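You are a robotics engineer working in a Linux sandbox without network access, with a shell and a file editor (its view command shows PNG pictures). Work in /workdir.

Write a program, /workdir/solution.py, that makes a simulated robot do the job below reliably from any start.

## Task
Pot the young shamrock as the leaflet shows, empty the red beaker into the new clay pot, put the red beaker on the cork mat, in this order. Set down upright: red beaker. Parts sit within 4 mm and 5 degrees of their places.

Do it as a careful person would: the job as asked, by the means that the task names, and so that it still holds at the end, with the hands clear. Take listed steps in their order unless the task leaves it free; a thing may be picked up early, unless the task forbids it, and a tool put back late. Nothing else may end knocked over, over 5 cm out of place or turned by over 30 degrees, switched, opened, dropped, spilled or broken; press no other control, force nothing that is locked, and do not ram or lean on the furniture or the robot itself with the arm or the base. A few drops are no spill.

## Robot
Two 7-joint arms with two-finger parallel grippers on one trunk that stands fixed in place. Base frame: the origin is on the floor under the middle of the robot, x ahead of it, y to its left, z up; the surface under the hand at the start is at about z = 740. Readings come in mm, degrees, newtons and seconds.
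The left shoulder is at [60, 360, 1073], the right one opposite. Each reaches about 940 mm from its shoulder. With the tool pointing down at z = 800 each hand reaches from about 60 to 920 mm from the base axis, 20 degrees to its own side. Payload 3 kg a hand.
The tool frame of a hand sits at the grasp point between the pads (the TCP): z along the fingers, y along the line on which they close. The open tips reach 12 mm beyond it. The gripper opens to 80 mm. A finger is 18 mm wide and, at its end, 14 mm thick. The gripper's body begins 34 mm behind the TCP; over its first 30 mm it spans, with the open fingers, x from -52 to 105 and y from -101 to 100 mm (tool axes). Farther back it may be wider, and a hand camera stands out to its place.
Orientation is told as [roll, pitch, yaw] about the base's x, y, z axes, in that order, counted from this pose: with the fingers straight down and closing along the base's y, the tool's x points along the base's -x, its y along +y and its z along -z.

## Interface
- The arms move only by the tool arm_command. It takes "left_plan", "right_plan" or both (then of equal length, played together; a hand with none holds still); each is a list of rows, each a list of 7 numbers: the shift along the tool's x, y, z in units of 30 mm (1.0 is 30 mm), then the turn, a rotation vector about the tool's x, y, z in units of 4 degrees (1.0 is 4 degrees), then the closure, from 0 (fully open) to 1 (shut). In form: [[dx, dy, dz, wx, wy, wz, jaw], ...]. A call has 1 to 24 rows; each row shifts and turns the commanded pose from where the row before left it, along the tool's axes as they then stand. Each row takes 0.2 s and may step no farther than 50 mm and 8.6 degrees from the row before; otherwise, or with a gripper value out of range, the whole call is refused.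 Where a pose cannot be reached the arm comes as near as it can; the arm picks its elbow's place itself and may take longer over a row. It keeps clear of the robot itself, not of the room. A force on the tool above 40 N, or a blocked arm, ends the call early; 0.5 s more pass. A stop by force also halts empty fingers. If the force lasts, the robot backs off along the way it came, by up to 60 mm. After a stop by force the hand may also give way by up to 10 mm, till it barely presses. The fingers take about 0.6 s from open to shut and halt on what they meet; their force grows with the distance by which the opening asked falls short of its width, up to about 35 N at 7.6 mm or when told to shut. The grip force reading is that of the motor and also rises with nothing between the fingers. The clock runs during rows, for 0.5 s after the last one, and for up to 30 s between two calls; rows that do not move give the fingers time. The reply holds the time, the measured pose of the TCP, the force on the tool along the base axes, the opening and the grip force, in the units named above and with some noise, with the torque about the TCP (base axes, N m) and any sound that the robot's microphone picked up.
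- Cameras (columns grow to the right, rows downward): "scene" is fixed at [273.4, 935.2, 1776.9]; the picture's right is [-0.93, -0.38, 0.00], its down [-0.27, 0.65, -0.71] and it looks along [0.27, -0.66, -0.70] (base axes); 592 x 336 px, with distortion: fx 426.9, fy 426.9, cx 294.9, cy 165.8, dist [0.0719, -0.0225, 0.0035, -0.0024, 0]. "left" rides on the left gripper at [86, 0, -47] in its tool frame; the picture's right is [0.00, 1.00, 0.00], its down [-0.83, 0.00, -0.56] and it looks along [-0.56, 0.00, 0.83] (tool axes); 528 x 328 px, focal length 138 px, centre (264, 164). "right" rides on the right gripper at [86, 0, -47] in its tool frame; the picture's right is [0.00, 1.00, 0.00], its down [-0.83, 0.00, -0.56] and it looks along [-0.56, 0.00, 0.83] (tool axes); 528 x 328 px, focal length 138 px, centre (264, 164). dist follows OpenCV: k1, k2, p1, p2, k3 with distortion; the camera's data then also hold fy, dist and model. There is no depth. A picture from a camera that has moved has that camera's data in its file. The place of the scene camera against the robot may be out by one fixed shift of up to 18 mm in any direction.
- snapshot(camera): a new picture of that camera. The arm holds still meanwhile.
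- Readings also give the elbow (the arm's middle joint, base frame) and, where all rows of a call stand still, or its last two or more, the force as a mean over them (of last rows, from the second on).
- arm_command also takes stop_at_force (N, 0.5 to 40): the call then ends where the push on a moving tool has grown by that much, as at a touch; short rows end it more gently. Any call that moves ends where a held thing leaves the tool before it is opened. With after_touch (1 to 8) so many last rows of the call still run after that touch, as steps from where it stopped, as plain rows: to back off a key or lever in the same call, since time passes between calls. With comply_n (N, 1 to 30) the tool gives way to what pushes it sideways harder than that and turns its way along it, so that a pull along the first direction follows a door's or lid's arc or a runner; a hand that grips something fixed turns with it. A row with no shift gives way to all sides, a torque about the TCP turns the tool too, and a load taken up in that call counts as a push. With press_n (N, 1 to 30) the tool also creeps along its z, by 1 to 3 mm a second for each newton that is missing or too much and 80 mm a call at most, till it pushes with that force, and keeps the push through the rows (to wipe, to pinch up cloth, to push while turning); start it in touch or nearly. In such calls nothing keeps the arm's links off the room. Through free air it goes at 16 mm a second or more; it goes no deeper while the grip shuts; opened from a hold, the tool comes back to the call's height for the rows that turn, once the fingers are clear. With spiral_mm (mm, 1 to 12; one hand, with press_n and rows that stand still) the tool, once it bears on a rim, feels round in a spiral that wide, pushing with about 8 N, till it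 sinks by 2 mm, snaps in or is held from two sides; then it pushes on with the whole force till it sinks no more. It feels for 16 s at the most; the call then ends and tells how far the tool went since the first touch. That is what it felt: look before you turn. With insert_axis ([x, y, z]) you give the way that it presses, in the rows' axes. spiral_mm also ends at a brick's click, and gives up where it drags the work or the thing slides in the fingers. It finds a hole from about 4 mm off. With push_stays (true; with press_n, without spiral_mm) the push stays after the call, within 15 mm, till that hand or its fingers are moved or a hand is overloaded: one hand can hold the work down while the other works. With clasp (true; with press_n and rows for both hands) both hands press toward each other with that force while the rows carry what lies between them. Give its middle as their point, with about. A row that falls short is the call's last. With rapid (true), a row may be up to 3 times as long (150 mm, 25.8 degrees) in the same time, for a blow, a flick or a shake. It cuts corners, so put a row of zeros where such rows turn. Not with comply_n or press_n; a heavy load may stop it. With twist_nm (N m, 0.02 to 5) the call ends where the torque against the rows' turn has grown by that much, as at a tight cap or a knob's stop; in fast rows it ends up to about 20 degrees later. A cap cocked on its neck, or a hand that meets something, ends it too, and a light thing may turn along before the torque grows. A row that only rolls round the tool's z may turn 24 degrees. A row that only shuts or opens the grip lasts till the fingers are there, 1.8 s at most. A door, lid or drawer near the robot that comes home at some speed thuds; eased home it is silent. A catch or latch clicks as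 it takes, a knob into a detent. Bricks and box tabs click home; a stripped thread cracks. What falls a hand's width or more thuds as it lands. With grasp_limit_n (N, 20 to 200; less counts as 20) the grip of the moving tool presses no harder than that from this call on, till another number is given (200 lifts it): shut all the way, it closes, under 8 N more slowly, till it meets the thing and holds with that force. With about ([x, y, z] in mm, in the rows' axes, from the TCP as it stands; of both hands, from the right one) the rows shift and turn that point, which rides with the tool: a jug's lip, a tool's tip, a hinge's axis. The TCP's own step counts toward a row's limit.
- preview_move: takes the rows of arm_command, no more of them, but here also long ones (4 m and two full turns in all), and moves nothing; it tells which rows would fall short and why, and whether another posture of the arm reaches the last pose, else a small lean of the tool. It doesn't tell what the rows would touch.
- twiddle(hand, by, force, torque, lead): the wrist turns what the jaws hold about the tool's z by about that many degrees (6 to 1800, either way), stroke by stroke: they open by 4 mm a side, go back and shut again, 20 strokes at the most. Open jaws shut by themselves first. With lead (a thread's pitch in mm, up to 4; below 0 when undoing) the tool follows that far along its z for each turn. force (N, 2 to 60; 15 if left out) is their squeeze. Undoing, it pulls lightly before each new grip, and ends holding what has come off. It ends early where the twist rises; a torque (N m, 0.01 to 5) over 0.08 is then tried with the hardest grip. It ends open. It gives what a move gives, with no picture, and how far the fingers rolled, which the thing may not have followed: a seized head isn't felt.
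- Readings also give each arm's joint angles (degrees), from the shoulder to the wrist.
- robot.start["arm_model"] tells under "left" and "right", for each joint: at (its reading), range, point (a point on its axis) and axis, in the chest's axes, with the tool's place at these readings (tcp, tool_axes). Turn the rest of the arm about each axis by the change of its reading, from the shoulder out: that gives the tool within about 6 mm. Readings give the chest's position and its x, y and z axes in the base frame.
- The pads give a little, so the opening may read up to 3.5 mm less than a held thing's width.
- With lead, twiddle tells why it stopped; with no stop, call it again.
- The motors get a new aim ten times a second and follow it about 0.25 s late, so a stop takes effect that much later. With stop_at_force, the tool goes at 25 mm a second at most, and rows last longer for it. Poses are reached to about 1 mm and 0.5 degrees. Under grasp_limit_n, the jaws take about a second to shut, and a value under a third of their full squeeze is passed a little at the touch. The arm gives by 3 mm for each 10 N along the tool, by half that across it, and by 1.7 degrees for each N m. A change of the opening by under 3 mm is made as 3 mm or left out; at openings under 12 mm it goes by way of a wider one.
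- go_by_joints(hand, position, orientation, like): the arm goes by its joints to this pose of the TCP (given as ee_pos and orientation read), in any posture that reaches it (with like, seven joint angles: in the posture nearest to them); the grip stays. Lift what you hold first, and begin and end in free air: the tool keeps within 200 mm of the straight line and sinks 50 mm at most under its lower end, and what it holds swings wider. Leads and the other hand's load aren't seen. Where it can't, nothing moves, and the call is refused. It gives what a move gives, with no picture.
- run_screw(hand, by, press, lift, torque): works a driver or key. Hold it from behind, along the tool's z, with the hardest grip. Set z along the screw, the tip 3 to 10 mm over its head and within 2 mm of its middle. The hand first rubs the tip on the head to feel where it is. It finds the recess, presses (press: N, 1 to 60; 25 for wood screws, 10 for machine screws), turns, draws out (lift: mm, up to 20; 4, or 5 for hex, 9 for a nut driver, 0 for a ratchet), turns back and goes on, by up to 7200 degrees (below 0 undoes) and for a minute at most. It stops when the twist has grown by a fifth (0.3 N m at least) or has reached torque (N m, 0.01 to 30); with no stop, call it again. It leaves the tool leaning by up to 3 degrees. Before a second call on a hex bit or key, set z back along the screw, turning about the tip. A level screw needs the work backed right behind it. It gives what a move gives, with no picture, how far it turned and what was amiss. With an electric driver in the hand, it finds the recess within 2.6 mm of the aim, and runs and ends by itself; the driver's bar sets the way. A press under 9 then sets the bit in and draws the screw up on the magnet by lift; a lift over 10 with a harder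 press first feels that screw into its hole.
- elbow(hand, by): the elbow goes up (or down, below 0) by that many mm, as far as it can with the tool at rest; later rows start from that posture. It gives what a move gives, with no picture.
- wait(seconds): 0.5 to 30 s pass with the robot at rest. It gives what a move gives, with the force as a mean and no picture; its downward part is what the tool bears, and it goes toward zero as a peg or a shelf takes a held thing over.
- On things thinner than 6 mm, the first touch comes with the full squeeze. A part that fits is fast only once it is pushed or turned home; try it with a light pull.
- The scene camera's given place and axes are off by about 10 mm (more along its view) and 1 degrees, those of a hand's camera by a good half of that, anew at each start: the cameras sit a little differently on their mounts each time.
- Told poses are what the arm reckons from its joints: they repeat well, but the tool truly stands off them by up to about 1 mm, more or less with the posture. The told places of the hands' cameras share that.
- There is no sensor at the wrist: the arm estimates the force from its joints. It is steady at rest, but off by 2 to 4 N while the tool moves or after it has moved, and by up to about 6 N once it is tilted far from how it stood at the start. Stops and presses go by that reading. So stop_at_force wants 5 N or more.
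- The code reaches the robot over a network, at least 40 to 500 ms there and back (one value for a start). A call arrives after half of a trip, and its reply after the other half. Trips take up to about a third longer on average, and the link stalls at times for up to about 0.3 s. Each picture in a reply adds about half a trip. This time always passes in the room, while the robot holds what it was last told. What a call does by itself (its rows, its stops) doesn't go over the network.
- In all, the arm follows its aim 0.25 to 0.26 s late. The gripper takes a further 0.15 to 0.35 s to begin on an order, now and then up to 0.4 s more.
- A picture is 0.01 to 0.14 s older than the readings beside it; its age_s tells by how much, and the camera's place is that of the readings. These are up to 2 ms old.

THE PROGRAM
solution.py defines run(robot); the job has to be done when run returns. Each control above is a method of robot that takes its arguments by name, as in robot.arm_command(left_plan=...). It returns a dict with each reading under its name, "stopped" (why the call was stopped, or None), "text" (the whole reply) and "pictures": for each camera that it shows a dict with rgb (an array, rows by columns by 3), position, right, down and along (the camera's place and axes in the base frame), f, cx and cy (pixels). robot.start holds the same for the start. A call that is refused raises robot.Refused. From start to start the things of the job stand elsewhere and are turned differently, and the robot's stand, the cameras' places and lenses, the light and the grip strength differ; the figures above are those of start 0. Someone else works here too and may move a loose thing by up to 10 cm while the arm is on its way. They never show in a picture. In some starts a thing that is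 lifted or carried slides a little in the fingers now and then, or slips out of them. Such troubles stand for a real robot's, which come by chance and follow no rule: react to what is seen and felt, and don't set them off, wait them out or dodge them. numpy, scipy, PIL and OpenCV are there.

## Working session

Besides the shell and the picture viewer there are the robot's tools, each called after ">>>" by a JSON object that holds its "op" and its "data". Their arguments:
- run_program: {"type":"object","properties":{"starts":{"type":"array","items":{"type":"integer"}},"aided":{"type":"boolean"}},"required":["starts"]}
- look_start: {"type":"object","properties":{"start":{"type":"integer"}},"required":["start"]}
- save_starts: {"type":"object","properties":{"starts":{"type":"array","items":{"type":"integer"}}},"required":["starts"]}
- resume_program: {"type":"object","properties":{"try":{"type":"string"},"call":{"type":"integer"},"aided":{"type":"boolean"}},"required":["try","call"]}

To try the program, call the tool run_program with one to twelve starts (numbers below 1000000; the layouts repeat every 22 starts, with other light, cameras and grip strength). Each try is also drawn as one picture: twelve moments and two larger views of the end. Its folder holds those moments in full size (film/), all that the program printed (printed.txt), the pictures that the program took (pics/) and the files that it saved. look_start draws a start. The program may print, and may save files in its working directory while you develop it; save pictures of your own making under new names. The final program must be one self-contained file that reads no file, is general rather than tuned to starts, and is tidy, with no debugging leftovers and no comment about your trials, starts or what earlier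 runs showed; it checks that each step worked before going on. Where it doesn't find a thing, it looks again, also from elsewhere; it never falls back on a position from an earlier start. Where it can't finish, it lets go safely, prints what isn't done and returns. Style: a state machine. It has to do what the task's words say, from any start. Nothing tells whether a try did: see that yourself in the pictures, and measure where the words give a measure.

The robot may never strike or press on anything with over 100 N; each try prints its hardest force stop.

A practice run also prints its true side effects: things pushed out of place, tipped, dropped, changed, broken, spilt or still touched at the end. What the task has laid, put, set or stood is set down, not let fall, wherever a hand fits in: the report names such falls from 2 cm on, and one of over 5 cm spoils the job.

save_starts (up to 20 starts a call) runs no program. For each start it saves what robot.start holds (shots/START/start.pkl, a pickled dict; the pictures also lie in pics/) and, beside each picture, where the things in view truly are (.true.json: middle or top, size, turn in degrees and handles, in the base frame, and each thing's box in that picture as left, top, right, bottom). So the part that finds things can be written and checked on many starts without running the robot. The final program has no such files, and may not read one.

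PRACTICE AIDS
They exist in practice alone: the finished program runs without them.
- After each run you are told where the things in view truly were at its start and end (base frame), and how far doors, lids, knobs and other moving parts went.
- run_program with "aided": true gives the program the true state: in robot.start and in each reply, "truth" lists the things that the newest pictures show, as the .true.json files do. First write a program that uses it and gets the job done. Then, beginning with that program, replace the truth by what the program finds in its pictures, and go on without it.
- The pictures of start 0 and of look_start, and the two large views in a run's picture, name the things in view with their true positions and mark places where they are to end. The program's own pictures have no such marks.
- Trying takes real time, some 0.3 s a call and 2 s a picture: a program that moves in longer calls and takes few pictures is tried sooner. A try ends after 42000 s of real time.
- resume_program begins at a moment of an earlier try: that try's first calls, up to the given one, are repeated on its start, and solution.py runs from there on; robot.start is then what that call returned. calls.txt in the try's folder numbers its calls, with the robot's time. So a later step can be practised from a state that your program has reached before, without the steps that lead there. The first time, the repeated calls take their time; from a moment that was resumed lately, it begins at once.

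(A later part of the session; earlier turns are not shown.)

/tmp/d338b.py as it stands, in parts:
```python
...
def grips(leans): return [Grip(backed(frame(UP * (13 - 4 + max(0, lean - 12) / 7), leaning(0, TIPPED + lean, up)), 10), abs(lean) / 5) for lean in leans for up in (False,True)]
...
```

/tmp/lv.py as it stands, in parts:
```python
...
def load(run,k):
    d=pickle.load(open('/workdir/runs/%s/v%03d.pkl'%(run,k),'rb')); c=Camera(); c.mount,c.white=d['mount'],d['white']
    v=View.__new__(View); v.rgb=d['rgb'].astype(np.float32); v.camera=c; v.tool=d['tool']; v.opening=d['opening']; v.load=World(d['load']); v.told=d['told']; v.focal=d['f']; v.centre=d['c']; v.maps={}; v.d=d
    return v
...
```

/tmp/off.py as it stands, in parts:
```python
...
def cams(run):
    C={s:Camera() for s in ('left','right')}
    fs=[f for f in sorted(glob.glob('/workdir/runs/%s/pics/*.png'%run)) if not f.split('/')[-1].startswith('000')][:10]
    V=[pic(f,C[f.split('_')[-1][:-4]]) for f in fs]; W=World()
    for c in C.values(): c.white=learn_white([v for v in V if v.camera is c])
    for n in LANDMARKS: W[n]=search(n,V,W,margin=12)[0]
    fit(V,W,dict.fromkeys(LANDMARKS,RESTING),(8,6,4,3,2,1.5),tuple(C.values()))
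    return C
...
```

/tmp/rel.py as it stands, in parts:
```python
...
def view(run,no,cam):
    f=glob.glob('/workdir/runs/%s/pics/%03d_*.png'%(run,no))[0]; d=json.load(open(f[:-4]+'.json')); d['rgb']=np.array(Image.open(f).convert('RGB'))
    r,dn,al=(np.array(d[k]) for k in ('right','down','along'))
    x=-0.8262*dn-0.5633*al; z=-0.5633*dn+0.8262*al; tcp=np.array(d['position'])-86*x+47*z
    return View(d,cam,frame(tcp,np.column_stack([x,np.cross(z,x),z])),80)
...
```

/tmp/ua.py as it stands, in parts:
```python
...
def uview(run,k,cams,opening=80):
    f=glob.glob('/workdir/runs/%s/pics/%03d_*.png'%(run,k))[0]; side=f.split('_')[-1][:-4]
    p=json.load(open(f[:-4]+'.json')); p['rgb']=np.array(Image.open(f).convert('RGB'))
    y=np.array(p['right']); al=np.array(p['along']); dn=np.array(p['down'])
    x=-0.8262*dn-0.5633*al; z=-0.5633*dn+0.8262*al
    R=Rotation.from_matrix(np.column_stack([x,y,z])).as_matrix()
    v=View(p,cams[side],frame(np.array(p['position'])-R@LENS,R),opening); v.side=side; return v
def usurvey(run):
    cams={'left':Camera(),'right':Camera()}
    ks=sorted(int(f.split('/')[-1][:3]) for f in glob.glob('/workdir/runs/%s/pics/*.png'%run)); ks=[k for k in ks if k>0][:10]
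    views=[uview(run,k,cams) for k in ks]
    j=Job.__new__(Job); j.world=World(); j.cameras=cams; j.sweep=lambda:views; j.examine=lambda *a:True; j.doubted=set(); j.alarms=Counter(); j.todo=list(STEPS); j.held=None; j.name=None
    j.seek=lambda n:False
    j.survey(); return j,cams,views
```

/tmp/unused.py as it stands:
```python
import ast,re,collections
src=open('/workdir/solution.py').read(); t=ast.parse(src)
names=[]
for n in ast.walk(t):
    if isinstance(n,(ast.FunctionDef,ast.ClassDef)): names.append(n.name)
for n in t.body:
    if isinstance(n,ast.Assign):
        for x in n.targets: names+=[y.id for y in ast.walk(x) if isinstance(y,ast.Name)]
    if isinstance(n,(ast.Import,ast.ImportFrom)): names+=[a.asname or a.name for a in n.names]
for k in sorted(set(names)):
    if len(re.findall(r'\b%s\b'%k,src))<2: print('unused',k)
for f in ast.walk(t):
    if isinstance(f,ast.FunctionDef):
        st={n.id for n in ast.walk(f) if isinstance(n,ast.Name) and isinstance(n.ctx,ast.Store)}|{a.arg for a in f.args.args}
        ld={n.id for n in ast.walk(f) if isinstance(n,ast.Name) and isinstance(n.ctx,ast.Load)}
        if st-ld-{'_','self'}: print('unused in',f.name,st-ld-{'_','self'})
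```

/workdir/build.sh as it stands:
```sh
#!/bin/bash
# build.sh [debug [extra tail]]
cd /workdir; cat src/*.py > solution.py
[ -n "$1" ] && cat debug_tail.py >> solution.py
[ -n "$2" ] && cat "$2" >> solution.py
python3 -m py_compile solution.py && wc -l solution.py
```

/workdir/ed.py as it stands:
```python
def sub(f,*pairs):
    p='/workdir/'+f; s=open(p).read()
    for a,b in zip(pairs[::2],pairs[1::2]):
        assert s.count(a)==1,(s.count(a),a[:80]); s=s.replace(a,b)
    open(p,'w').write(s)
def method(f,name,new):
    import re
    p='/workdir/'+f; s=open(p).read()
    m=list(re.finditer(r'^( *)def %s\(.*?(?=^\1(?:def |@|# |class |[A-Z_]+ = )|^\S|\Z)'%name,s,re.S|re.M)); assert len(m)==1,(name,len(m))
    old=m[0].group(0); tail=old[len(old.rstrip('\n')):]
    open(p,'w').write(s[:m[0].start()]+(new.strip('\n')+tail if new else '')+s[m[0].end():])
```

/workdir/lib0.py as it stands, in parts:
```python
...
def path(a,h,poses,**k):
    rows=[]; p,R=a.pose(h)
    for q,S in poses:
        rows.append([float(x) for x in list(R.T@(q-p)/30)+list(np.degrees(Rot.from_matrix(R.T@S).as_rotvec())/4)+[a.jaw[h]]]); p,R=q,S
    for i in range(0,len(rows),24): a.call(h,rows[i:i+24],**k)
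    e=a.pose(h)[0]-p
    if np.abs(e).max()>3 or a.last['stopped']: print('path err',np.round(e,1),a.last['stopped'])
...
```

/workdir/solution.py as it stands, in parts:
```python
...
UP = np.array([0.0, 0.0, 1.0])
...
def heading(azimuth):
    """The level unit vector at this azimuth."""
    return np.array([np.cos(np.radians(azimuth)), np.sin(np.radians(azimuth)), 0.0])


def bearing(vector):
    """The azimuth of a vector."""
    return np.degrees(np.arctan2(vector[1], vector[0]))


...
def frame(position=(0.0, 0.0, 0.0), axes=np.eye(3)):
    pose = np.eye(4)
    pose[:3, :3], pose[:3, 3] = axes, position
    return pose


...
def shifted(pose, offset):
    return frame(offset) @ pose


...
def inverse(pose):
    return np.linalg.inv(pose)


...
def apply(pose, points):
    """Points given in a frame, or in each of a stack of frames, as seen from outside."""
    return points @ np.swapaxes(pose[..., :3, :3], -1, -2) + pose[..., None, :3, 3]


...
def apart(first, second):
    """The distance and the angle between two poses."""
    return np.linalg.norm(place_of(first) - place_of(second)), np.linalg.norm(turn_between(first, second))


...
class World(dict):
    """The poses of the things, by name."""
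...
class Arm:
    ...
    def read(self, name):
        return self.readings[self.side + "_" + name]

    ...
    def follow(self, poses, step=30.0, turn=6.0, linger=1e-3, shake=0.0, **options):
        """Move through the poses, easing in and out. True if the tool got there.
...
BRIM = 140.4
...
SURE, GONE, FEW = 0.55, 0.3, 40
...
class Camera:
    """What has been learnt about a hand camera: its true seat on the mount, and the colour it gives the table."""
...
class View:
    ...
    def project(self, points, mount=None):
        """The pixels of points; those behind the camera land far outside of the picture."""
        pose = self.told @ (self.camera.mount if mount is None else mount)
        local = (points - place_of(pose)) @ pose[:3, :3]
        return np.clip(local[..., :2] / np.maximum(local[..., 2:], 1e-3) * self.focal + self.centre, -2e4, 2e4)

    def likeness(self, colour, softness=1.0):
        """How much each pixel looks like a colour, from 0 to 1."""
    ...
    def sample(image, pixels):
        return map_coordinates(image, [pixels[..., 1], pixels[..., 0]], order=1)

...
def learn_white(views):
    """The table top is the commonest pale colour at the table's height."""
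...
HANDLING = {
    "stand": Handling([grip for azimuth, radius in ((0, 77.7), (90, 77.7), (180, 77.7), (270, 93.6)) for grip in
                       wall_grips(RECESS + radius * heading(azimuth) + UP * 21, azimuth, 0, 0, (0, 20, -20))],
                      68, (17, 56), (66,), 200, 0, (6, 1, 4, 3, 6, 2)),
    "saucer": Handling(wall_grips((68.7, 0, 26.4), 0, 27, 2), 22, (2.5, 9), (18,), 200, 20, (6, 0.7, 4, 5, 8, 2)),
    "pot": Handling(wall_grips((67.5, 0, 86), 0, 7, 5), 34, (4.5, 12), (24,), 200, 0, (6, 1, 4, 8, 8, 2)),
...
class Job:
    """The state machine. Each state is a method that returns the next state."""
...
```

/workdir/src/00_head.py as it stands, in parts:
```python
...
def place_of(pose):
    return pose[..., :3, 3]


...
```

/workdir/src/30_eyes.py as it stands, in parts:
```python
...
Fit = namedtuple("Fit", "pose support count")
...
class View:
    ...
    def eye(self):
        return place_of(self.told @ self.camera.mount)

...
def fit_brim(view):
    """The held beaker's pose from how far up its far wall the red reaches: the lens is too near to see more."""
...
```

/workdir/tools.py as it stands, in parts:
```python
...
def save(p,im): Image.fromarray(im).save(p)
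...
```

View /workdir/tmp/a.png

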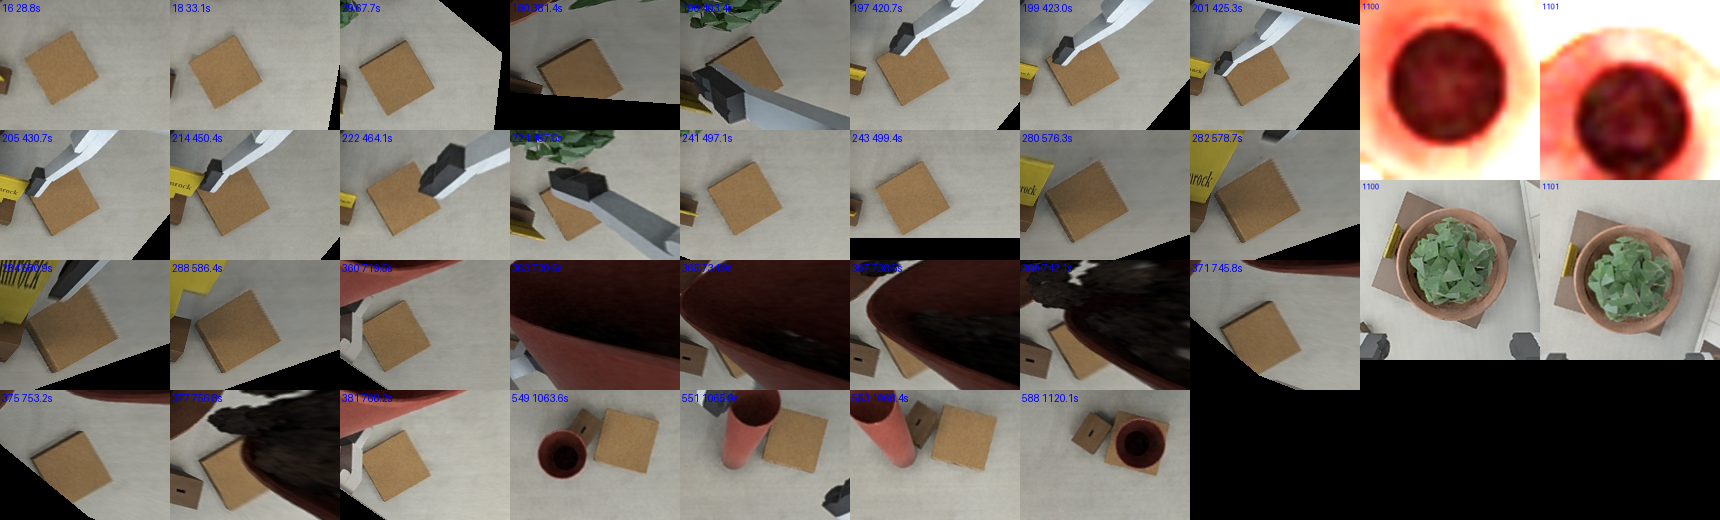

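```bash
cd /workdir && python3 - <<'E'
import glob,json,os,numpy as np
r='/workdir/runs/201_start1101'
CAM=np.eye(4); CAM[:3,0]=(0,1,0); CAM[:3,1]=(-.83,0,-.56); CAM[:3,2]=(-.56,0,.83); CAM[:3,3]=(86,0,-47)
C=[l.split() for l in open(r+'/calls.txt')]; snaps=[c for c in C if c[3]=='snapshot']
F=sorted(glob.glob(r+'/pics/*.json'),key=lambda f:int(os.path.basename(f).split('_')[0])); F=F[len(F)-len(snaps):]
last=0
for c,f in zip(snaps,F):
    n=int(c[0])
    if n>=381:
        d=json.load(open(f)); M=np.eye(4); M[:3,0]=d['right']; M[:3,1]=d['down']; M[:3,2]=d['along']; M[:3,3]=d['position']; T=M@np.linalg.inv(CAM)
        if n-last>2 or T[2,0]>0.5 or T[2,2]<-.6: print(n,c[1],os.path.basename(f)[:5],T[:3,3].round().astype(int),'z',T[:3,2].round(1),'xz %.1f'%T[2,0],''.join(x[3][0] for x in C[last:n-1]))
    last=n
E
```

```text
381 768.2 427_r [ 693 -145  930] z [ 0.8 -0.6 -0. ] xz 1.0 waa
383 773.1 430_r [789  62 932] z [ 0.9 -0.4 -0. ] xz 1.0 a
385 776.7 432_r [618  61 843] z [ 0.9 -0.5 -0. ] xz 1.0 a
398 799.3 445_r [592 106 990] z [ 0.2 -0.4 -0.9] xz 0.5 aaaaaaaaagaa
405 818.0 453_l [581  39 942] z [ 0.9  0.5 -0. ] xz 1.0 agagaa
407 820.5 455_l [581  37 915] z [ 0.9  0.5 -0. ] xz 1.0 a
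409 822.9 457_l [581  37 889] z [ 0.9  0.5 -0. ] xz 1.0 a
411 825.4 459_l [581  37 862] z [ 0.9  0.5 -0. ] xz 1.0 a
413 827.8 461_l [581  37 836] z [ 0.9  0.5 -0. ] xz 1.0 a
415 830.3 463_l [580  37 809] z [ 0.9  0.5 -0. ] xz 1.0 a
417 832.6 465_l [600  49 809] z [ 0.9  0.5 -0. ] xz 1.0 a
419 834.9 467_l [620  59 809] z [ 0.9  0.5 -0. ] xz 1.0 a
423 840.4 471_l [620  60 832] z [ 0.9  0.5 -0. ] xz 1.0 aaa
425 845.1 473_l [701  12 930] z [ 0.9  0.5 -0. ] xz 1.0 a
428 853.8 476_l [701  22 889] z [ 0.7  0.6 -0.2] xz 0.2 aa
468 937.5 518_l [700  11 970] z [ 0.9  0.5 -0. ] xz 1.0 awaaa
470 941.4 520_l [559  19 833] z [ 0.9  0.5 -0. ] xz 1.0 a
483 963.7 534_l [552 -33 988] z [ 0.1  0.5 -0.9] xz 0.5 aaaaaaaaagaa
490 980.1 541_r [561 -27 944] z [ 0.  1. -0.] xz 1.0 agagaa
492 982.6 543_r [561 -30 917] z [ 0.  1. -0.] xz 1.0 a
494 985.1 545_r [561 -29 891] z [-0.  1. -0.] xz 1.0 a
496 987.5 547_r [560 -29 863] z [ 0.  1. -0.] xz 1.0 a
498 990.0 549_r [561 -30 837] z [ 0.  1. -0.] xz 1.0 a
500 993.2 551_r [562 -28 811] z [ 0.  1. -0.] xz 1.0 a
502 996.2 553_r [561  -8 812] z [ 0.  1. -0.] xz 1.0 a
504 998.5 555_r [561  15 811] z [ 0.  1. -0.] xz 1.0 a
508 1003.8 559_r [561  15 834] z [ 0.  1. -0.] xz 1.0 aaa
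511 1009.9 563_r [ 651 -363  845] z [ 0.5  0.9 -0. ] xz 1.0 aa
516 1015.8 568_r [ 650 -364  864] z [ 0.5  0.9 -0. ] xz 1.0 aaaa
521 1022.4 573_r [ 651 -363  864] z [ 0.5  0.9 -0. ] xz 1.0 aaaa
526 1029.0 578_r [ 650 -364  865] z [ 0.5  0.9 -0. ] xz 1.0 aaaa
531 1035.6 583_r [ 651 -364  865] z [ 0.5  0.9 -0. ] xz 1.0 aaaa
536 1042.3 588_r [ 651 -364  865] z [ 0.5  0.9 -0. ] xz 1.0 aaaa
549 1063.6 602_r [ 680 -408  994] z [-0.2  0.4 -0.9] xz 0.5 aaaaaaaaagaa
551 1065.9 604_r [ 563 -326  979] z [-0.4  0.3 -0.9] xz 0.5 a
553 1068.4 606_r [ 591 -457  995] z [-0.2  0.1 -1. ] xz 0.2 a
555 1073.4 608_r [ 639 -382  949] z [ 0.5  0.9 -0. ] xz 1.0 a
557 1075.8 610_r [ 637 -381  923] z [ 0.5  0.9 -0. ] xz 1.0 a
559 1078.4 612_r [ 637 -383  896] z [ 0.5  0.9 -0. ] xz 1.0 a
561 1080.8 614_r [ 637 -382  869] z [ 0.5  0.9 -0. ] xz 1.0 a
563 1083.2 616_r [ 637 -381  842] z [ 0.5  0.9 -0. ] xz 1.0 a
565 1085.7 618_r [ 637 -382  816] z [ 0.5  0.9 -0. ] xz 1.0 a
567 1088.0 620_r [ 649 -362  816] z [ 0.5  0.9 -0. ] xz 1.0 a
569 1090.3 622_r [ 660 -343  816] z [ 0.5  0.9 -0. ] xz 1.0 a
573 1095.6 626_r [ 660 -342  840] z [ 0.5  0.9 -0. ] xz 1.0 aaa
575 1098.3 628_r [ 691 -464  844] z [ 0.7  0.7 -0. ] xz 1.0 a
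588 1120.1 642_r [ 703 -515  994] z [-0.1  0.5 -0.9] xz 0.5 aaaaaaaaagaa
590 1123.7 644_r [ 814 -123  943] z [-0.1  0.5 -0.9] xz 0.5 a
```

View /workdir/runs/201_start1101/film.png

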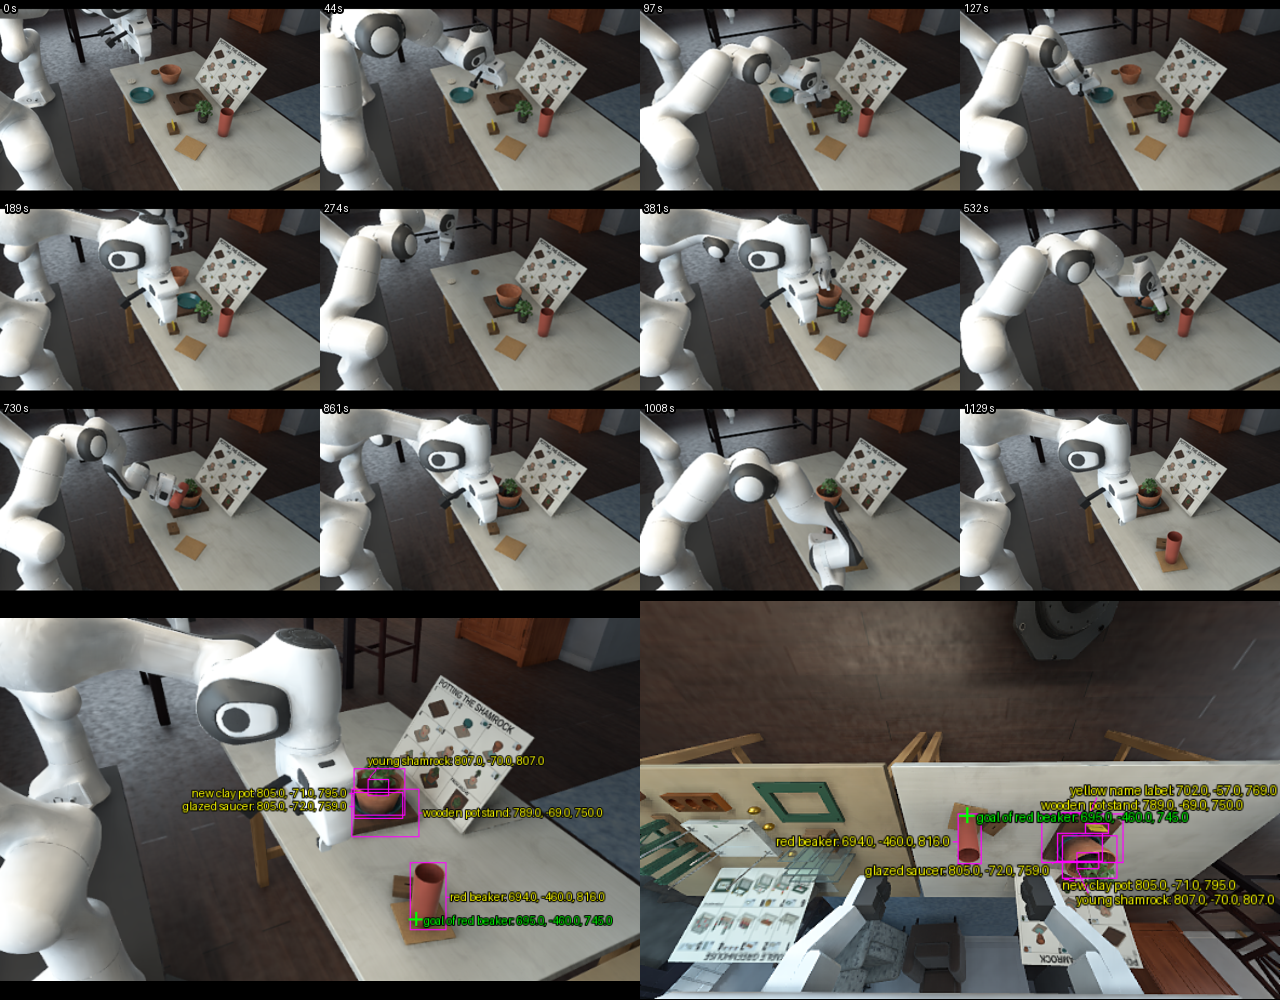

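```bash
cd /workdir && python3 - <<'E'
from PIL import Image, ImageDraw
import glob,numpy as np
r='/workdir/runs/201_start1101/pics/'
N=['555','559','563','568','588','602']
W=Image.new('RGB',(3*528,2*328))
for k,n in enumerate(N):
    im=Image.open(glob.glob(r+n+'_*.png')[0]).convert('RGB').rotate(180); im=Image.fromarray((255*(np.array(im)/255)**.7).astype(np.uint8)); ImageDraw.Draw(im).text((3,3),n,fill=(0,0,255)); W.paste(im,(k%3*528,k//3*328))
W.save('tmp/a.png')
E
sed -n '505,540p' runs/201_start1101/calls.txt | awk '{printf "%s %s %s|",$1,$2,substr($4,1,4)}'; echo; grep -n "^def carry_path" -A24 solution.py; grep -n "def weigh_up" -A22 solution.py; grep -n "def slid" -A8 solution.py; grep -n '"block"' solution.py | cut -c1-150
```

```text
505 999.8 arm_|506 1001.8 arm_|507 1003.5 arm_|508 1003.8 snap|509 1008.4 arm_|510 1009.6 arm_|511 1009.9 snap|512 1011.3 arm_|513 1012.6 arm_|514 1014.3 arm_|515 1015.5 arm_|516 1015.8 snap|517 1017.1 arm_|518 1019.3 arm_|519 1020.9 arm_|520 1022.1 arm_|521 1022.4 snap|522 1023.8 arm_|523 1025.9 arm_|524 1027.5 arm_|525 1028.8 arm_|526 1029.0 snap|527 1030.4 arm_|528 1032.5 arm_|529 1034.1 arm_|530 1035.3 arm_|531 1035.6 snap|532 1037.0 arm_|533 1039.2 arm_|534 1040.8 arm_|535 1042.0 arm_|536 1042.3 snap|537 1043.7 arm_|538 1045.9 arm_|539 1047.3 arm_|540 1048.5 arm_|
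1117:def carry_path(name, start, end, turn, nod, grip, world):
1118-    """Poses of a thing from start to end: it turns about the vertical, nods on the way and passes low over others."""
1119-    turned = frame(place_of(start), turning(UP * turn) @ start[:3, :3])
1120-    turns = abs(turn) / 10, nod / 4, apart(turned, end)[1] / 20
1121-    count = int(max(np.linalg.norm(place_of(end - start)[:2]) / 25, *turns)) + 2
1122-    shares = np.linspace(0, 1, count)[:, None]
1123-    track = np.array([blend(turned, end, share) for share in shares])
1124-    nods = np.minimum(1.0, 2 * np.sin(np.pi * shares)) * (0, nod, 0)
1125-    track[:, :3, :3] = turning((shares - 1) * turn * UP) @ track[:, :3, :3] @ turning(nods)
1126-    riders = np.vstack([SHAPES[name].skin, apply(grip, gripper_points(HANDLING[name].widths[1]))])
1127-    track[1:-1, 2, 3] = min(start[2, 3], end[2, 3])
1128-    tight = np.ones(count, bool)
1129-    while tight.any():
1130-        tight[tight] = world.clearance(track[tight], riders) < 22
1131-        track[tight, 2, 3] += 8
1132-    heights = maximum_filter1d(track[:, 2, 3], 5)
1133-    track[:, 2, 3] = np.minimum(np.maximum.accumulate(heights), np.maximum.accumulate(heights[::-1])[::-1])
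1134-    return track
1135-
1136-
1137-def deliver(arm, joints, name, start, goal, grip, world):
1138-    """The way on which an arm takes a held thing from its pose to just above a goal; None if there is none."""
1139-    world = world.without(name)
1140-    turn = wrapped(yaw_of(goal[0]) - yaw_of(start))
1141-    turns = [turn, turn - 360 * np.sign(turn)][:1 + (abs(turn) > 90)]
1861:    def weigh_up(self, view):
1862-        """Measure how the thing sits in the hand. False if it is not there."""
1863-        name, handling = self.name, self.handling
1864-        if not self.holding() or handling is RIGHTING:
1865-            return self.holding()
1866-        # The shamrock hangs loosely, and stands up on its foot again when it is let go.
1867-        pivot = view.load[name] if name == "shamrock" else view.tool
1868-        result = fit_brim(view) if name == "beaker" else measure(name, view, view.load, handling.play, pivot)
1869-        # The label may be seen at so flat an angle that only a clear slide tells more than the grip does.
1870-        if result.support > SURE and (name != "label" or apart(result.pose, view.load[name])[0] > 3):
1871-            unturned = frame(place_of(result.pose), view.load[name][:3, :3])
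1872-            self.held = inverse(view.tool) @ (unturned if name == "shamrock" else result.pose)
1873-        return True
1874-
1875-    def left_standing(self, view):
1876-        """Whether the jaws have slid up to the tips of the leaves instead of lifting the shamrock."""
1877-        lifted, stood = (measure(self.name, view, World({self.name: pose}), self.handling.play, pose).support
1878-                         for pose in (view.load[self.name], self.world[self.name]))
1879-        return stood > max(lifted + 0.1, SURE)
1880-
1881-    def slid(self):
1882-        """Whether the thing has moved far from where it was gripped."""
1883-        return apart(self.held, inverse(self.transfer.grip))[0] > 4
1881:    def slid(self):
1882-        """Whether the thing has moved far from where it was gripped."""
1883-        return apart(self.held, inverse(self.transfer.grip))[0] > 4
1884-
1885-    # Moving
1886-
1887-    def go_to(self, tools, opening=80):
1888-        """Take either empty hand to one of some poses. True if one got there."""
1889-        for arm in sorted(self.arms, key=lambda arm: (arm is not self.arm, -arm.outward * tools[0, 1, 3])):
178:    "block": Boxes(((-34, 34), (-25, 25), (0, 21))),
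455:    "block": ((38, 57), (0.18, 0.46), (-2.0, -0.38)),
477:    "block": ([("block", 21)], range(0, 180, 8)),
683:    scores[:, world.without(name, "mat", "block").distance(raised(grid, base + 10), 30.0, table=False) < 8] = 0
1210:        return spins(shifted(world["block"], UP * LABEL_RISE), 180 if either_way else 360)[:, None]
1415:        missing = [name for name in [*SEARCHES, "drainage disc"] if name != "block" and not self.find(name, views)]
1518:        bearers = BEARERS[self.todo[0]] if self.asides is None else ["block"] * (name == "label")
1541:                if "block" in bearers or name == "saucer" and not self.workable():
1760:        if name in ("stand", "block") and name in self.world:
1767:        if name == "label" and (name not in self.world or apart(self.world[name], self.world["block"])[0] < 10):
1769:            self.world["block"] = shifted(pose, UP * -LABEL_RISE)
```

View /workdir/tmp/a.png

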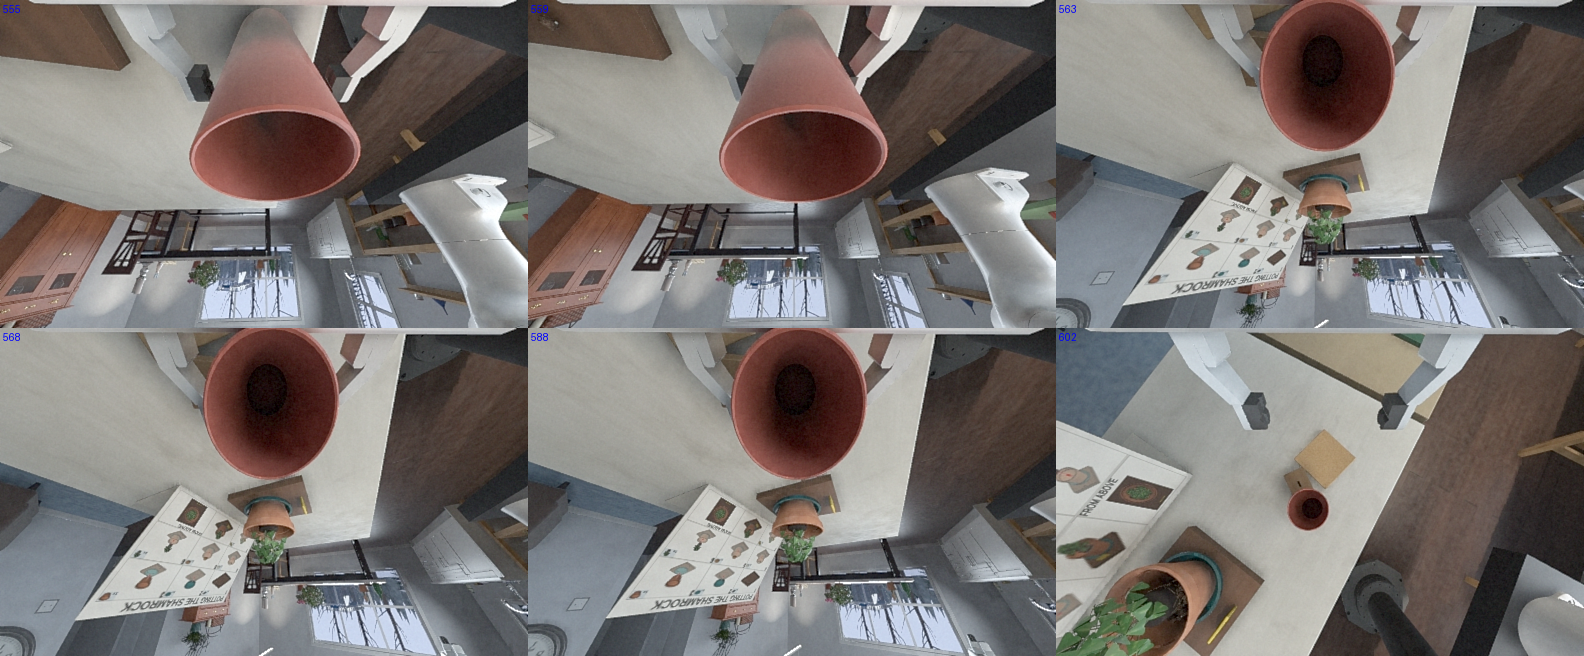

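```bash
cd /workdir; grep -n "^def fit_brim" -A26 solution.py; grep -n "^BRIM\|^HOLES" -B1 -A2 solution.py; sed -n '/^class View/,/^def /p' solution.py | head -75; grep -n "    def look(self" -A10 solution.py; cat /tmp/ua.py
```

```text
840:def fit_brim(view):
841-    """The held beaker's pose from how far up its far wall the red reaches: the lens is too near to see more."""
842-    pose, heights = view.load["beaker"], np.arange(115.0, 165.0, 0.25)
843-    away = bearing(view.tool[:3, 2] @ pose[:3, :3])
844-    wall = np.array([28.5 * heading(away + aside) for aside in range(-50, 51, 5)])[:, None] + heights[:, None] * UP
845-    red = view.sample(view.likeness("beaker"), view.project(apply(pose, wall)))
846-    # Glare and soil only ever make the wall seem lower, and a tipped beaker only slides toward its mouth.
847-    height = np.percentile(heights[np.cumsum(red - 0.5, axis=1).argmax(axis=1)], 75)
848-    slide = np.clip(height - BRIM, -9.0 * (pose[2, 2] > 0.5), 9.0)
849-    return Fit(pose @ frame(UP * slide * (abs(slide) > 1.5)), np.mean(red[:, :20] > 0.5), len(wall))
850-
851-
852-def surroundings(pose, span):
853-    return [(centre - span, centre + span) for centre in place_of(pose)[:2]]
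854-
855-
856-def fit_leaves(view, world):
857-    """How much green there is where the shamrock's leaves are thought to be."""
858-    pose = world["shamrock"]
859-    heart = view.shown(apply(pose, np.vstack([ring(30, 90, 30), ring(20, 105, 30)])), world.without("shamrock"))
860-    green = cv2.dilate(view.likeness("leaves"), np.ones((5, 5)))
861-    return Fit(pose, view.sample(green, heart).sum() / max(len(heart), 1), len(heart))
862-
863-
864-def measure(name, view, world, freedom=NUDGED, about=None):
865-    """The pose of a thing near the place where it is thought to be."""
866-    if name == "drainage disc" and name not in view.load:
500-# The holes in the drainage disc, and the height at which the beaker's brim shows from just above it.
501:HOLES = np.vstack([ring(0, 0, 1), ring(16, 0, 6)])
502:BRIM = 140.4
503-
504-# A measured pose, the share of what was looked at that bears it out, and how many points of it were in sight.
class View:
    """One picture of a hand camera."""

    def __init__(self, picture, camera, tool, opening, load=None):
        self.rgb, self.camera, self.tool, self.opening = picture["rgb"].astype(np.float32), camera, tool, opening
        self.load = load or World()
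        self.told = frame(apply(tool, LENS[None])[0], np.column_stack([picture[k] for k in ("right", "down", "along")]))
        self.focal, self.centre = picture["f"], np.array([picture["cx"], picture["cy"]]) - 0.5
        self.maps = {}

    @property
    def eye(self):
        return place_of(self.told @ self.camera.mount)

    def project(self, points, mount=None):
        """The pixels of points; those behind the camera land far outside of the picture."""
        pose = self.told @ (self.camera.mount if mount is None else mount)
        local = (points - place_of(pose)) @ pose[:3, :3]
        return np.clip(local[..., :2] / np.maximum(local[..., 2:], 1e-3) * self.focal + self.centre, -2e4, 2e4)

    def likeness(self, colour, softness=1.0):
        """How much each pixel looks like a colour, from 0 to 1."""
        if (colour, softness) not in self.maps:
            rgb = cv2.GaussianBlur(self.rgb, (0, 0), 0.6) / self.camera.white
            red, green, blue = np.moveaxis(np.log(rgb + 0.02), -1, 0)
            hue = (np.degrees(np.arctan2(green - blue, red - green)) + 90) % 360 - 90
            features = hue, np.hypot(green - blue, red - green), np.log(rgb.mean(axis=-1) + 0.02)
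            result = np.ones_like(hue)
            for feature, (low, high), soft in zip(features, COLOURS[colour], (5.0, 0.008 + 0.12 * features[1], 0.2)):
                result *= np.clip(0.5 + np.minimum(feature - low, high - feature) / (soft * softness), 0.0, 1.0)
            self.maps[colour, softness] = result.astype(np.float32)
        return self.maps[colour, softness]

    def unhidden(self, margin, subject=None):
        """1 where the own gripper, grown by a margin, and its load, unless that is the subject, hide nothing."""
        mask = np.ones(self.rgb.shape[:2], np.float32)
        solids = [apply(self.tool, corners(np.array(box) + (-margin, margin)))
                  for box in fingers(self.opening) + [((-20, 20), (-100, 100), (-40, -34))]]
        solids += [apply(pose, SHAPES[name].skin) for name, pose in self.load.without(subject).items()]
        for solid in solids:
            cv2.fillConvexPoly(mask, cv2.convexHull(np.rint(self.project(solid)).astype(np.int32)), 0.0)
        return mask

    @staticmethod
    def sample(image, pixels):
        return map_coordinates(image, [pixels[..., 1], pixels[..., 0]], order=1)

    def in_sight(self, points, world):
        """Whether no thing stands between each point and the camera."""
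        lengths = np.minimum(np.arange(3.0, 300.0, 3.0), np.linalg.norm(self.eye - points, axis=1)[:, None])
        rays = points[:, None] + unit(self.eye - points)[:, None] * lengths[..., None]
        return world.distance(rays, 2.0, table=False).min(axis=1, initial=2.0) > 0.5

    def shown(self, points, world):
        """The pixels of those points that nothing hides."""
        pixels = self.project(points)
        return pixels[(self.sample(self.unhidden(2), pixels) > 0.99) & self.in_sight(points, world)]

    def outline(self, name, pose, world):
        """Points of a thing on its outline, as far as nothing hides them, with their pixels and outward normals."""
        unhidden = cv2.erode(self.unhidden(1.5, name), np.ones((3, 3)), borderValue=0)
        parts, polygons = [(np.zeros((0, 3)), np.zeros((0, 2)))], []
        for hull in SHAPES[name].hulls:
            hull = hull[apply(inverse(self.told) @ pose, hull)[:, 2] > NEAREST / 3]
            if len(hull) < 4:
                continue
            pixels = self.project(apply(pose, hull)).astype(np.float32)
            loop = cv2.convexHull(pixels, returnPoints=False)[:, 0]
            loop = np.append(loop, loop[0])
            shares = np.linspace(0, 1, 32, endpoint=False)[:, None, None]
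            points = (hull[loop[:-1]] * (1 - shares) + hull[loop[1:]] * shares).swapaxes(0, 1).reshape(-1, 3)
            steps = np.repeat(np.diff(pixels[loop], axis=0), len(shares), axis=0)
            track = self.project(apply(pose, points)).clip(0, unhidden.shape[::-1])
            walked = np.concatenate([[0.0], np.cumsum(np.linalg.norm(np.diff(track, axis=0), axis=1) + 1e-6)])
            marks = np.arange(0.5, walked[-1], max(1.5, walked[-1] / 250))
1723:    def look(self, arm):
1724-        picture = self.robot.snapshot(camera=arm.side)["pictures"][arm.side]
1725-        load = World({self.name: arm.pose @ self.held} if self.held is not None and arm is self.arm else {})
1726-        return View(picture, self.cameras[arm], arm.pose, arm.opening, load)
1727-
1728-    def sweep(self):
1729-        """Pictures of the whole table."""
1730-        views = []
1731-        for arm in self.arms:
1732-            for eye, azimuth, lean in SURVEY:
1733-                axes = leaning(azimuth * arm.outward, lean)
# offline views of an unaided run
exec(open('/tmp/lv.py').read())
import json
from PIL import Image
def uview(run,k,cams,opening=80):
    f=glob.glob('/workdir/runs/%s/pics/%03d_*.png'%(run,k))[0]; side=f.split('_')[-1][:-4]
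    p=json.load(open(f[:-4]+'.json')); p['rgb']=np.array(Image.open(f).convert('RGB'))
    y=np.array(p['right']); al=np.array(p['along']); dn=np.array(p['down'])
    x=-0.8262*dn-0.5633*al; z=-0.5633*dn+0.8262*al
    R=Rotation.from_matrix(np.column_stack([x,y,z])).as_matrix()
    v=View(p,cams[side],frame(np.array(p['position'])-R@LENS,R),opening); v.side=side; return v
def usurvey(run):
    cams={'left':Camera(),'right':Camera()}
    ks=sorted(int(f.split('/')[-1][:3]) for f in glob.glob('/workdir/runs/%s/pics/*.png'%run)); ks=[k for k in ks if k>0][:10]
    views=[uview(run,k,cams) for k in ks]
    j=Job.__new__(Job); j.world=World(); j.cameras=cams; j.sweep=lambda:views; j.examine=lambda *a:True; j.doubted=set(); j.alarms=Counter(); j.todo=list(STEPS); j.held=None; j.name=None
    j.seek=lambda n:False
    j.survey(); return j,cams,views
```

```bash
cd /workdir && cat /tmp/lv.py | head -12; cat > /tmp/bw.py <<'E'
exec(open('/tmp/ua.py').read())
import sys,os
held=inverse(HANDLING['beaker'].grips[0].tool)
def heights_of(view,low):
    pose, heights = view.load["beaker"], np.arange(low, 165.0, 0.25)
    away = bearing(view.tool[:3, 2] @ pose[:3, :3])
    wall = np.array([28.5 * heading(away + aside) for aside in range(-50, 51, 5)])[:, None] + heights[:, None] * UP
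    red = view.sample(view.likeness("beaker"), view.project(apply(pose, wall)))
    return np.percentile(heights[np.cumsum(red - 0.5, axis=1).argmax(axis=1)], 75)-BRIM, np.mean(red[:, :20] > 0.5)
for r in [r for p in sys.argv[1:] for r in sorted(glob.glob('/workdir/runs/%s_*'%p))]:
    run=os.path.basename(r); cams={'left':Camera(),'right':Camera()}
    ks=sorted(int(f.split('/')[-1][:3]) for f in glob.glob(r+'/pics/*.png')); ks=[k for k in ks if k>0]
    V=[uview(run,k,cams) for k in ks[:10]]
    for c in cams.values(): c.white=learn_white([v for v in V if v.camera is c])
    out=[];n=0;prev=None;holding=False
    for k in ks[10:]:
        v=uview(run,k,cams,52); B=v.tool@held; v.load=World(beaker=B)
        if abs(v.tool[2,2])>.3 or B[2,2]<.9 : prev=None; continue
        a,b=heights_of(v,115.),heights_of(v,80.)
        if a[1]>SURE: n+=1
        if a[1]>SURE and (abs(a[0]-b[0])>.3 or b[1]<=SURE or a[0]<-9) or a[1]<=SURE and b[1]>SURE: out.append('%d z%d: %.0f/%.2f %.0f/%.2f'%(k,v.tool[2,3],*a,*b))
    print(run,n,out)
E
timeout 550 python3 /tmp/bw.py 201 197 198 2>&1 | cut -c1-420; grep -n "^SURE\|SURE =" solution.py
```

```text
import sys,pickle,glob,re
sys.path.insert(0,'/workdir')
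exec(''.join(open(f).read() for f in sorted(glob.glob('/workdir/src/*.py'))))
TUFT=dict(fir=17,sec=91,thi=165,fou=235,fif=306)
def tilt_of(pose): return np.degrees(np.arccos(np.clip(pose[2, 2], -1.0, 1.0)))
def true_pose(L):
    U=[t for t in L if 'tuft' in t['name']]; c=[t for t in L if t['name']=='young shamrock']
    if len(U)<2: return None
    A=[heading(TUFT[t['name'][:3]]+90) for t in U]; R=Rotation.align_vectors([t['axis'] for t in U],A)[0].as_matrix()
    foot=np.array(c[0]['centre'])-R@UP*23 if c else np.mean([t['pivot']-R@(8.5*heading(TUFT[t['name'][:3]])+UP*48) for t in U],axis=0)
    return frame(foot,R)
def load(run,k):
201_start1100 10 ['353 z890: -25/0.00 -41/0.95', '355 z864: -25/0.09 -25/0.85']
201_start1101 34 ['349 z890: -25/0.00 -55/0.68', '351 z863: -25/0.00 -36/0.85', '353 z837: -19/0.85 -19/0.90', '359 z810: -11/1.00 -11/0.81', '363 z834: -11/1.00 -11/0.83', '365 z835: -11/1.00 -11/0.91', '389 z891: -25/0.00 -54/0.73', '391 z863: -25/0.00 -35/0.87', '393 z838: -19/0.84 -19/0.90', '399 z810: -11/1.00 -11/0.92', '403 z834: -10/1.00 -10/0.70', '405 z931: -11/1.00 -11/0.62', '427 z930: -11/1.00 -11/0.84',
197_start1088 16 ['252 z888: -25/0.00 -44/0.90', '254 z862: -25/0.00 -28/0.84', '256 z835: -12/0.90 -12/0.86', '322 z890: -25/0.00 -43/0.87', '324 z864: -25/0.01 -26/0.86', '326 z838: -11/0.89 -11/0.83']
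197_start1089 16 ['310 z890: -25/0.00 -44/0.88', '312 z864: -25/0.00 -29/0.82', '314 z837: -12/0.88 -12/0.86', '418 z896: -25/0.00 -44/0.76', '420 z868: -25/0.00 -27/0.83', '422 z842: -11/0.90 -11/0.83']
197_start1090 10 ['354 z891: -25/0.00 -50/0.78', '356 z864: -25/0.00 -32/0.86', '359 z838: -15/0.86 -15/0.86']
197_start1091 10 ['312 z890: -25/0.00 -44/0.91', '314 z864: -25/0.00 -27/0.91', '316 z838: -11/0.90 -11/0.90']
197_start1092 22 ['209 z890: -25/0.00 -41/0.78', '211 z864: -25/0.09 -25/0.63', '304 z889: -25/0.00 -47/0.90', '306 z861: -25/0.00 -29/0.87', '308 z835: -10/0.93 -10/0.90', '418 z890: -25/0.00 -41/0.84', '420 z864: -25/0.10 -25/0.65']
197_start1093 30 ['258 z891: -25/0.00 -44/0.95', '260 z864: -25/0.00 -27/0.90', '262 z837: -10/0.90 -10/0.86', '353 z890: -25/0.00 -43/0.91', '355 z864: -25/0.00 -28/0.84', '357 z837: -10/0.95 -10/0.86', '467 z895: -25/0.00 -42/0.89', '469 z869: -25/0.00 -26/0.83', '471 z843: -9/0.92 -9/0.83', '503 z895: -25/0.00 -43/0.92', '505 z869: -25/0.01 -26/0.75', '507 z842: -9/0.93 -9/0.82']
198_start1094 16 ['371 z891: -25/0.00 -44/0.95', '373 z863: -25/0.00 -27/0.95', '375 z837: -10/0.95 -10/0.92', '485 z896: -25/0.00 -44/0.97', '487 z868: -25/0.00 -26/0.95', '489 z842: -9/0.98 -9/0.90']
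198_start1095 23 ['228 z888: -25/0.00 -47/0.81', '230 z862: -25/0.00 -32/0.86', '232 z836: -16/0.85 -16/0.81', '295 z891: -25/0.00 -42/0.90', '297 z864: -25/0.00 -26/0.82', '299 z837: -10/0.90 -10/0.81', '410 z895: -25/0.00 -41/0.89', '412 z868: -25/0.10 -25/0.83', '414 z843: -10/0.89 -10/0.76']
198_start1096 17 ['251 z890: -25/0.00 -46/0.85', '253 z864: -25/0.00 -29/0.86', '255 z837: -14/0.88 -14/0.81', '319 z891: -25/0.00 -48/0.86', '321 z863: -25/0.00 -31/0.86', '323 z838: -14/0.86 -14/0.86']
198_start1097 29 ['219 z891: -25/0.00 -51/0.87', '222 z865: -25/0.00 -35/0.95', '224 z837: -17/0.96 -17/0.91', '290 z888: -25/0.00 -50/0.88', '292 z861: -25/0.00 -32/0.95', '295 z835: -14/0.95 -14/0.95', '407 z888: -25/0.00 -48/0.93', '410 z862: -25/0.00 -31/0.95', '412 z836: -14/1.00 -14/0.95', '449 z891: -25/0.00 -53/0.84', '451 z864: -25/0.00 -34/0.99', '453 z837: -17/0.98 -17/0.95']
198_start1098 16 ['274 z891: -25/0.00 -46/0.90', '276 z864: -25/0.00 -28/0.92', '278 z838: -10/0.95 -10/0.90', '384 z896: -25/0.00 -45/0.82', '386 z869: -25/0.03 -26/0.80']
198_start1099 10 ['236 z918: -25/0.00 -55/0.64', '238 z891: -25/0.00 -38/0.90', '240 z864: -22/0.44 -22/0.82']
506:SURE, GONE, FEW = 0.55, 0.3, 40
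```

```bash
cd /workdir && python3 - <<'E'
s=open('/tmp/bw.py').read()
s=s.replace("""    V=[uview(run,k,cams) for k in ks[:10]]
    for c in cams.values(): c.white=learn_white([v for v in V if v.camera is c])
""","""    try: cams=usurvey(run)[1]
    except Stuck: print(run,'skip'); continue
""")
s=s.replace("        a,b=heights_of","""        nxt=[j for j in ks if j>k][:1]; w=uview(run,nxt[0],cams).tool if nxt else v.tool; d=place_of(w-v.tool)
        if np.hypot(d[0],d[1])<6 and d[2]<-18: continue
        a,b=heights_of""")
s=s.replace("print(run,n,out)","print(run[-4:],n,out,flush=True)")
open('/tmp/bw.py','w').write(s)
E
(timeout 560 python3 /tmp/bw.py 201 197 > /tmp/o1.txt 2>&1 & timeout 560 python3 /tmp/bw.py 198 188 > /tmp/o2.txt 2>&1; wait); cat /tmp/o1.txt /tmp/o2.txt | cut -c1-300
```

```text
1100 9 []
1101 29 ['563 z844: -25/0.00 -35/1.00', '568 z864: -25/0.00 -35/0.98', '573 z864: -25/0.00 -35/1.00', '578 z865: -25/0.00 -35/1.00', '583 z864: -25/0.00 -35/1.00', '588 z864: -25/0.00 -35/1.00', '622 z815: -4/0.99 -4/0.10']
1088 14 []
1089 14 []
1090 9 []
1091 9 []
1092 19 []
1093 26 []
1094 14 []
1095 20 []
1096 15 []
1097 25 []
1098 14 []
1099 9 []
1082 14 []
1083 19 []
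1084 14 ['513 z815: 2/1.00 2/0.38']
1085 9 []
1086 19 []
1087 9 []
```

```bash
cd /workdir && python3 - <<'E'
import sys; sys.path.insert(0,'/workdir')
from ed import *
sub('src/30_eyes.py','''def fit_brim(view):
    """The held beaker's pose from how far up its far wall the red reaches: the lens is too near to see more."""
    pose, heights = view.load["beaker"], np.arange(115.0, 165.0, 0.25)
    away = bearing(view.tool[:3, 2] @ pose[:3, :3])
''','''def fit_brim(view, sunk=0.0):
    """The held beaker's pose from how far up its far wall the red reaches: the lens is too near to see more.

    An upright beaker whose wall does not show may have sunk far in the jaws, so it is looked for lower down.
    """
    pose, heights = view.load["beaker"], np.arange(115.0 - sunk, 165.0, 0.25)
    away, standing = bearing(view.tool[:3, 2] @ pose[:3, :3]), pose[2, 2] > 0.5
''')
sub('src/30_eyes.py','''    # Glare and soil only ever make''','''    support = np.mean(red[:, :20] > 0.5)
    if support <= SURE and standing and sunk < 40:
        return fit_brim(view, sunk + 20)
    # Glare and soil only ever make''')
sub('src/30_eyes.py','''-9.0 * (pose[2, 2] > 0.5), 9.0)
    return Fit(pose @ frame(UP * slide * (abs(slide) > 1.5)), np.mean(red[:, :20] > 0.5), len(wall))''','''-(9.0 + 2 * sunk) * standing, 9.0)
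    return Fit(pose @ frame(UP * slide * (abs(slide) > 1.5)), support, len(wall))''')
E
./build.sh && python3 /tmp/unused.py; awk 'length>120' solution.py | wc -l; cp solution.py tmp/clean_202.py; grep -n "fit_brim" solution.py
cat > /tmp/x_sunk.py <<'E'


_grasp, _weigh, _n = Job.grasp, Job.weigh_up, [0]
def _g(self):
    if self.name == "beaker":
        _n[0] += 1
        if _n[0] == 1 or self.todo == ["beaker"] and _n[0] < 50:
            _n[0] += 50 * (self.todo == ["beaker"])
            self.arm.follow([shifted(self.arm.pose, UP * 35)], step=8); self.world["beaker"] = shifted(self.world["beaker"], UP * 35); print("HIGH", self.todo)
    return _grasp(self)
def _w(self, view):
    h = self.held; r = _weigh(self, view)
    if self.name == "beaker" and apart(h, self.held)[0] > 1: print("slide", round(place_of(inverse(h) @ self.held)[2], 1), self.todo, self.stumbles)
    return r
Job.grasp, Job.weigh_up = _g, _w
E
cat tmp/clean_202.py /tmp/x_sunk.py > solution.py; python3 -m py_compile solution.py
```

```text
1979 solution.py
unused in search {'score'}
0
840:def fit_brim(view, sunk=0.0):
851:        return fit_brim(view, sunk + 20)
1874:        result = fit_brim(view) if name == "beaker" else measure(name, view, view.load, handling.play, pivot)
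```

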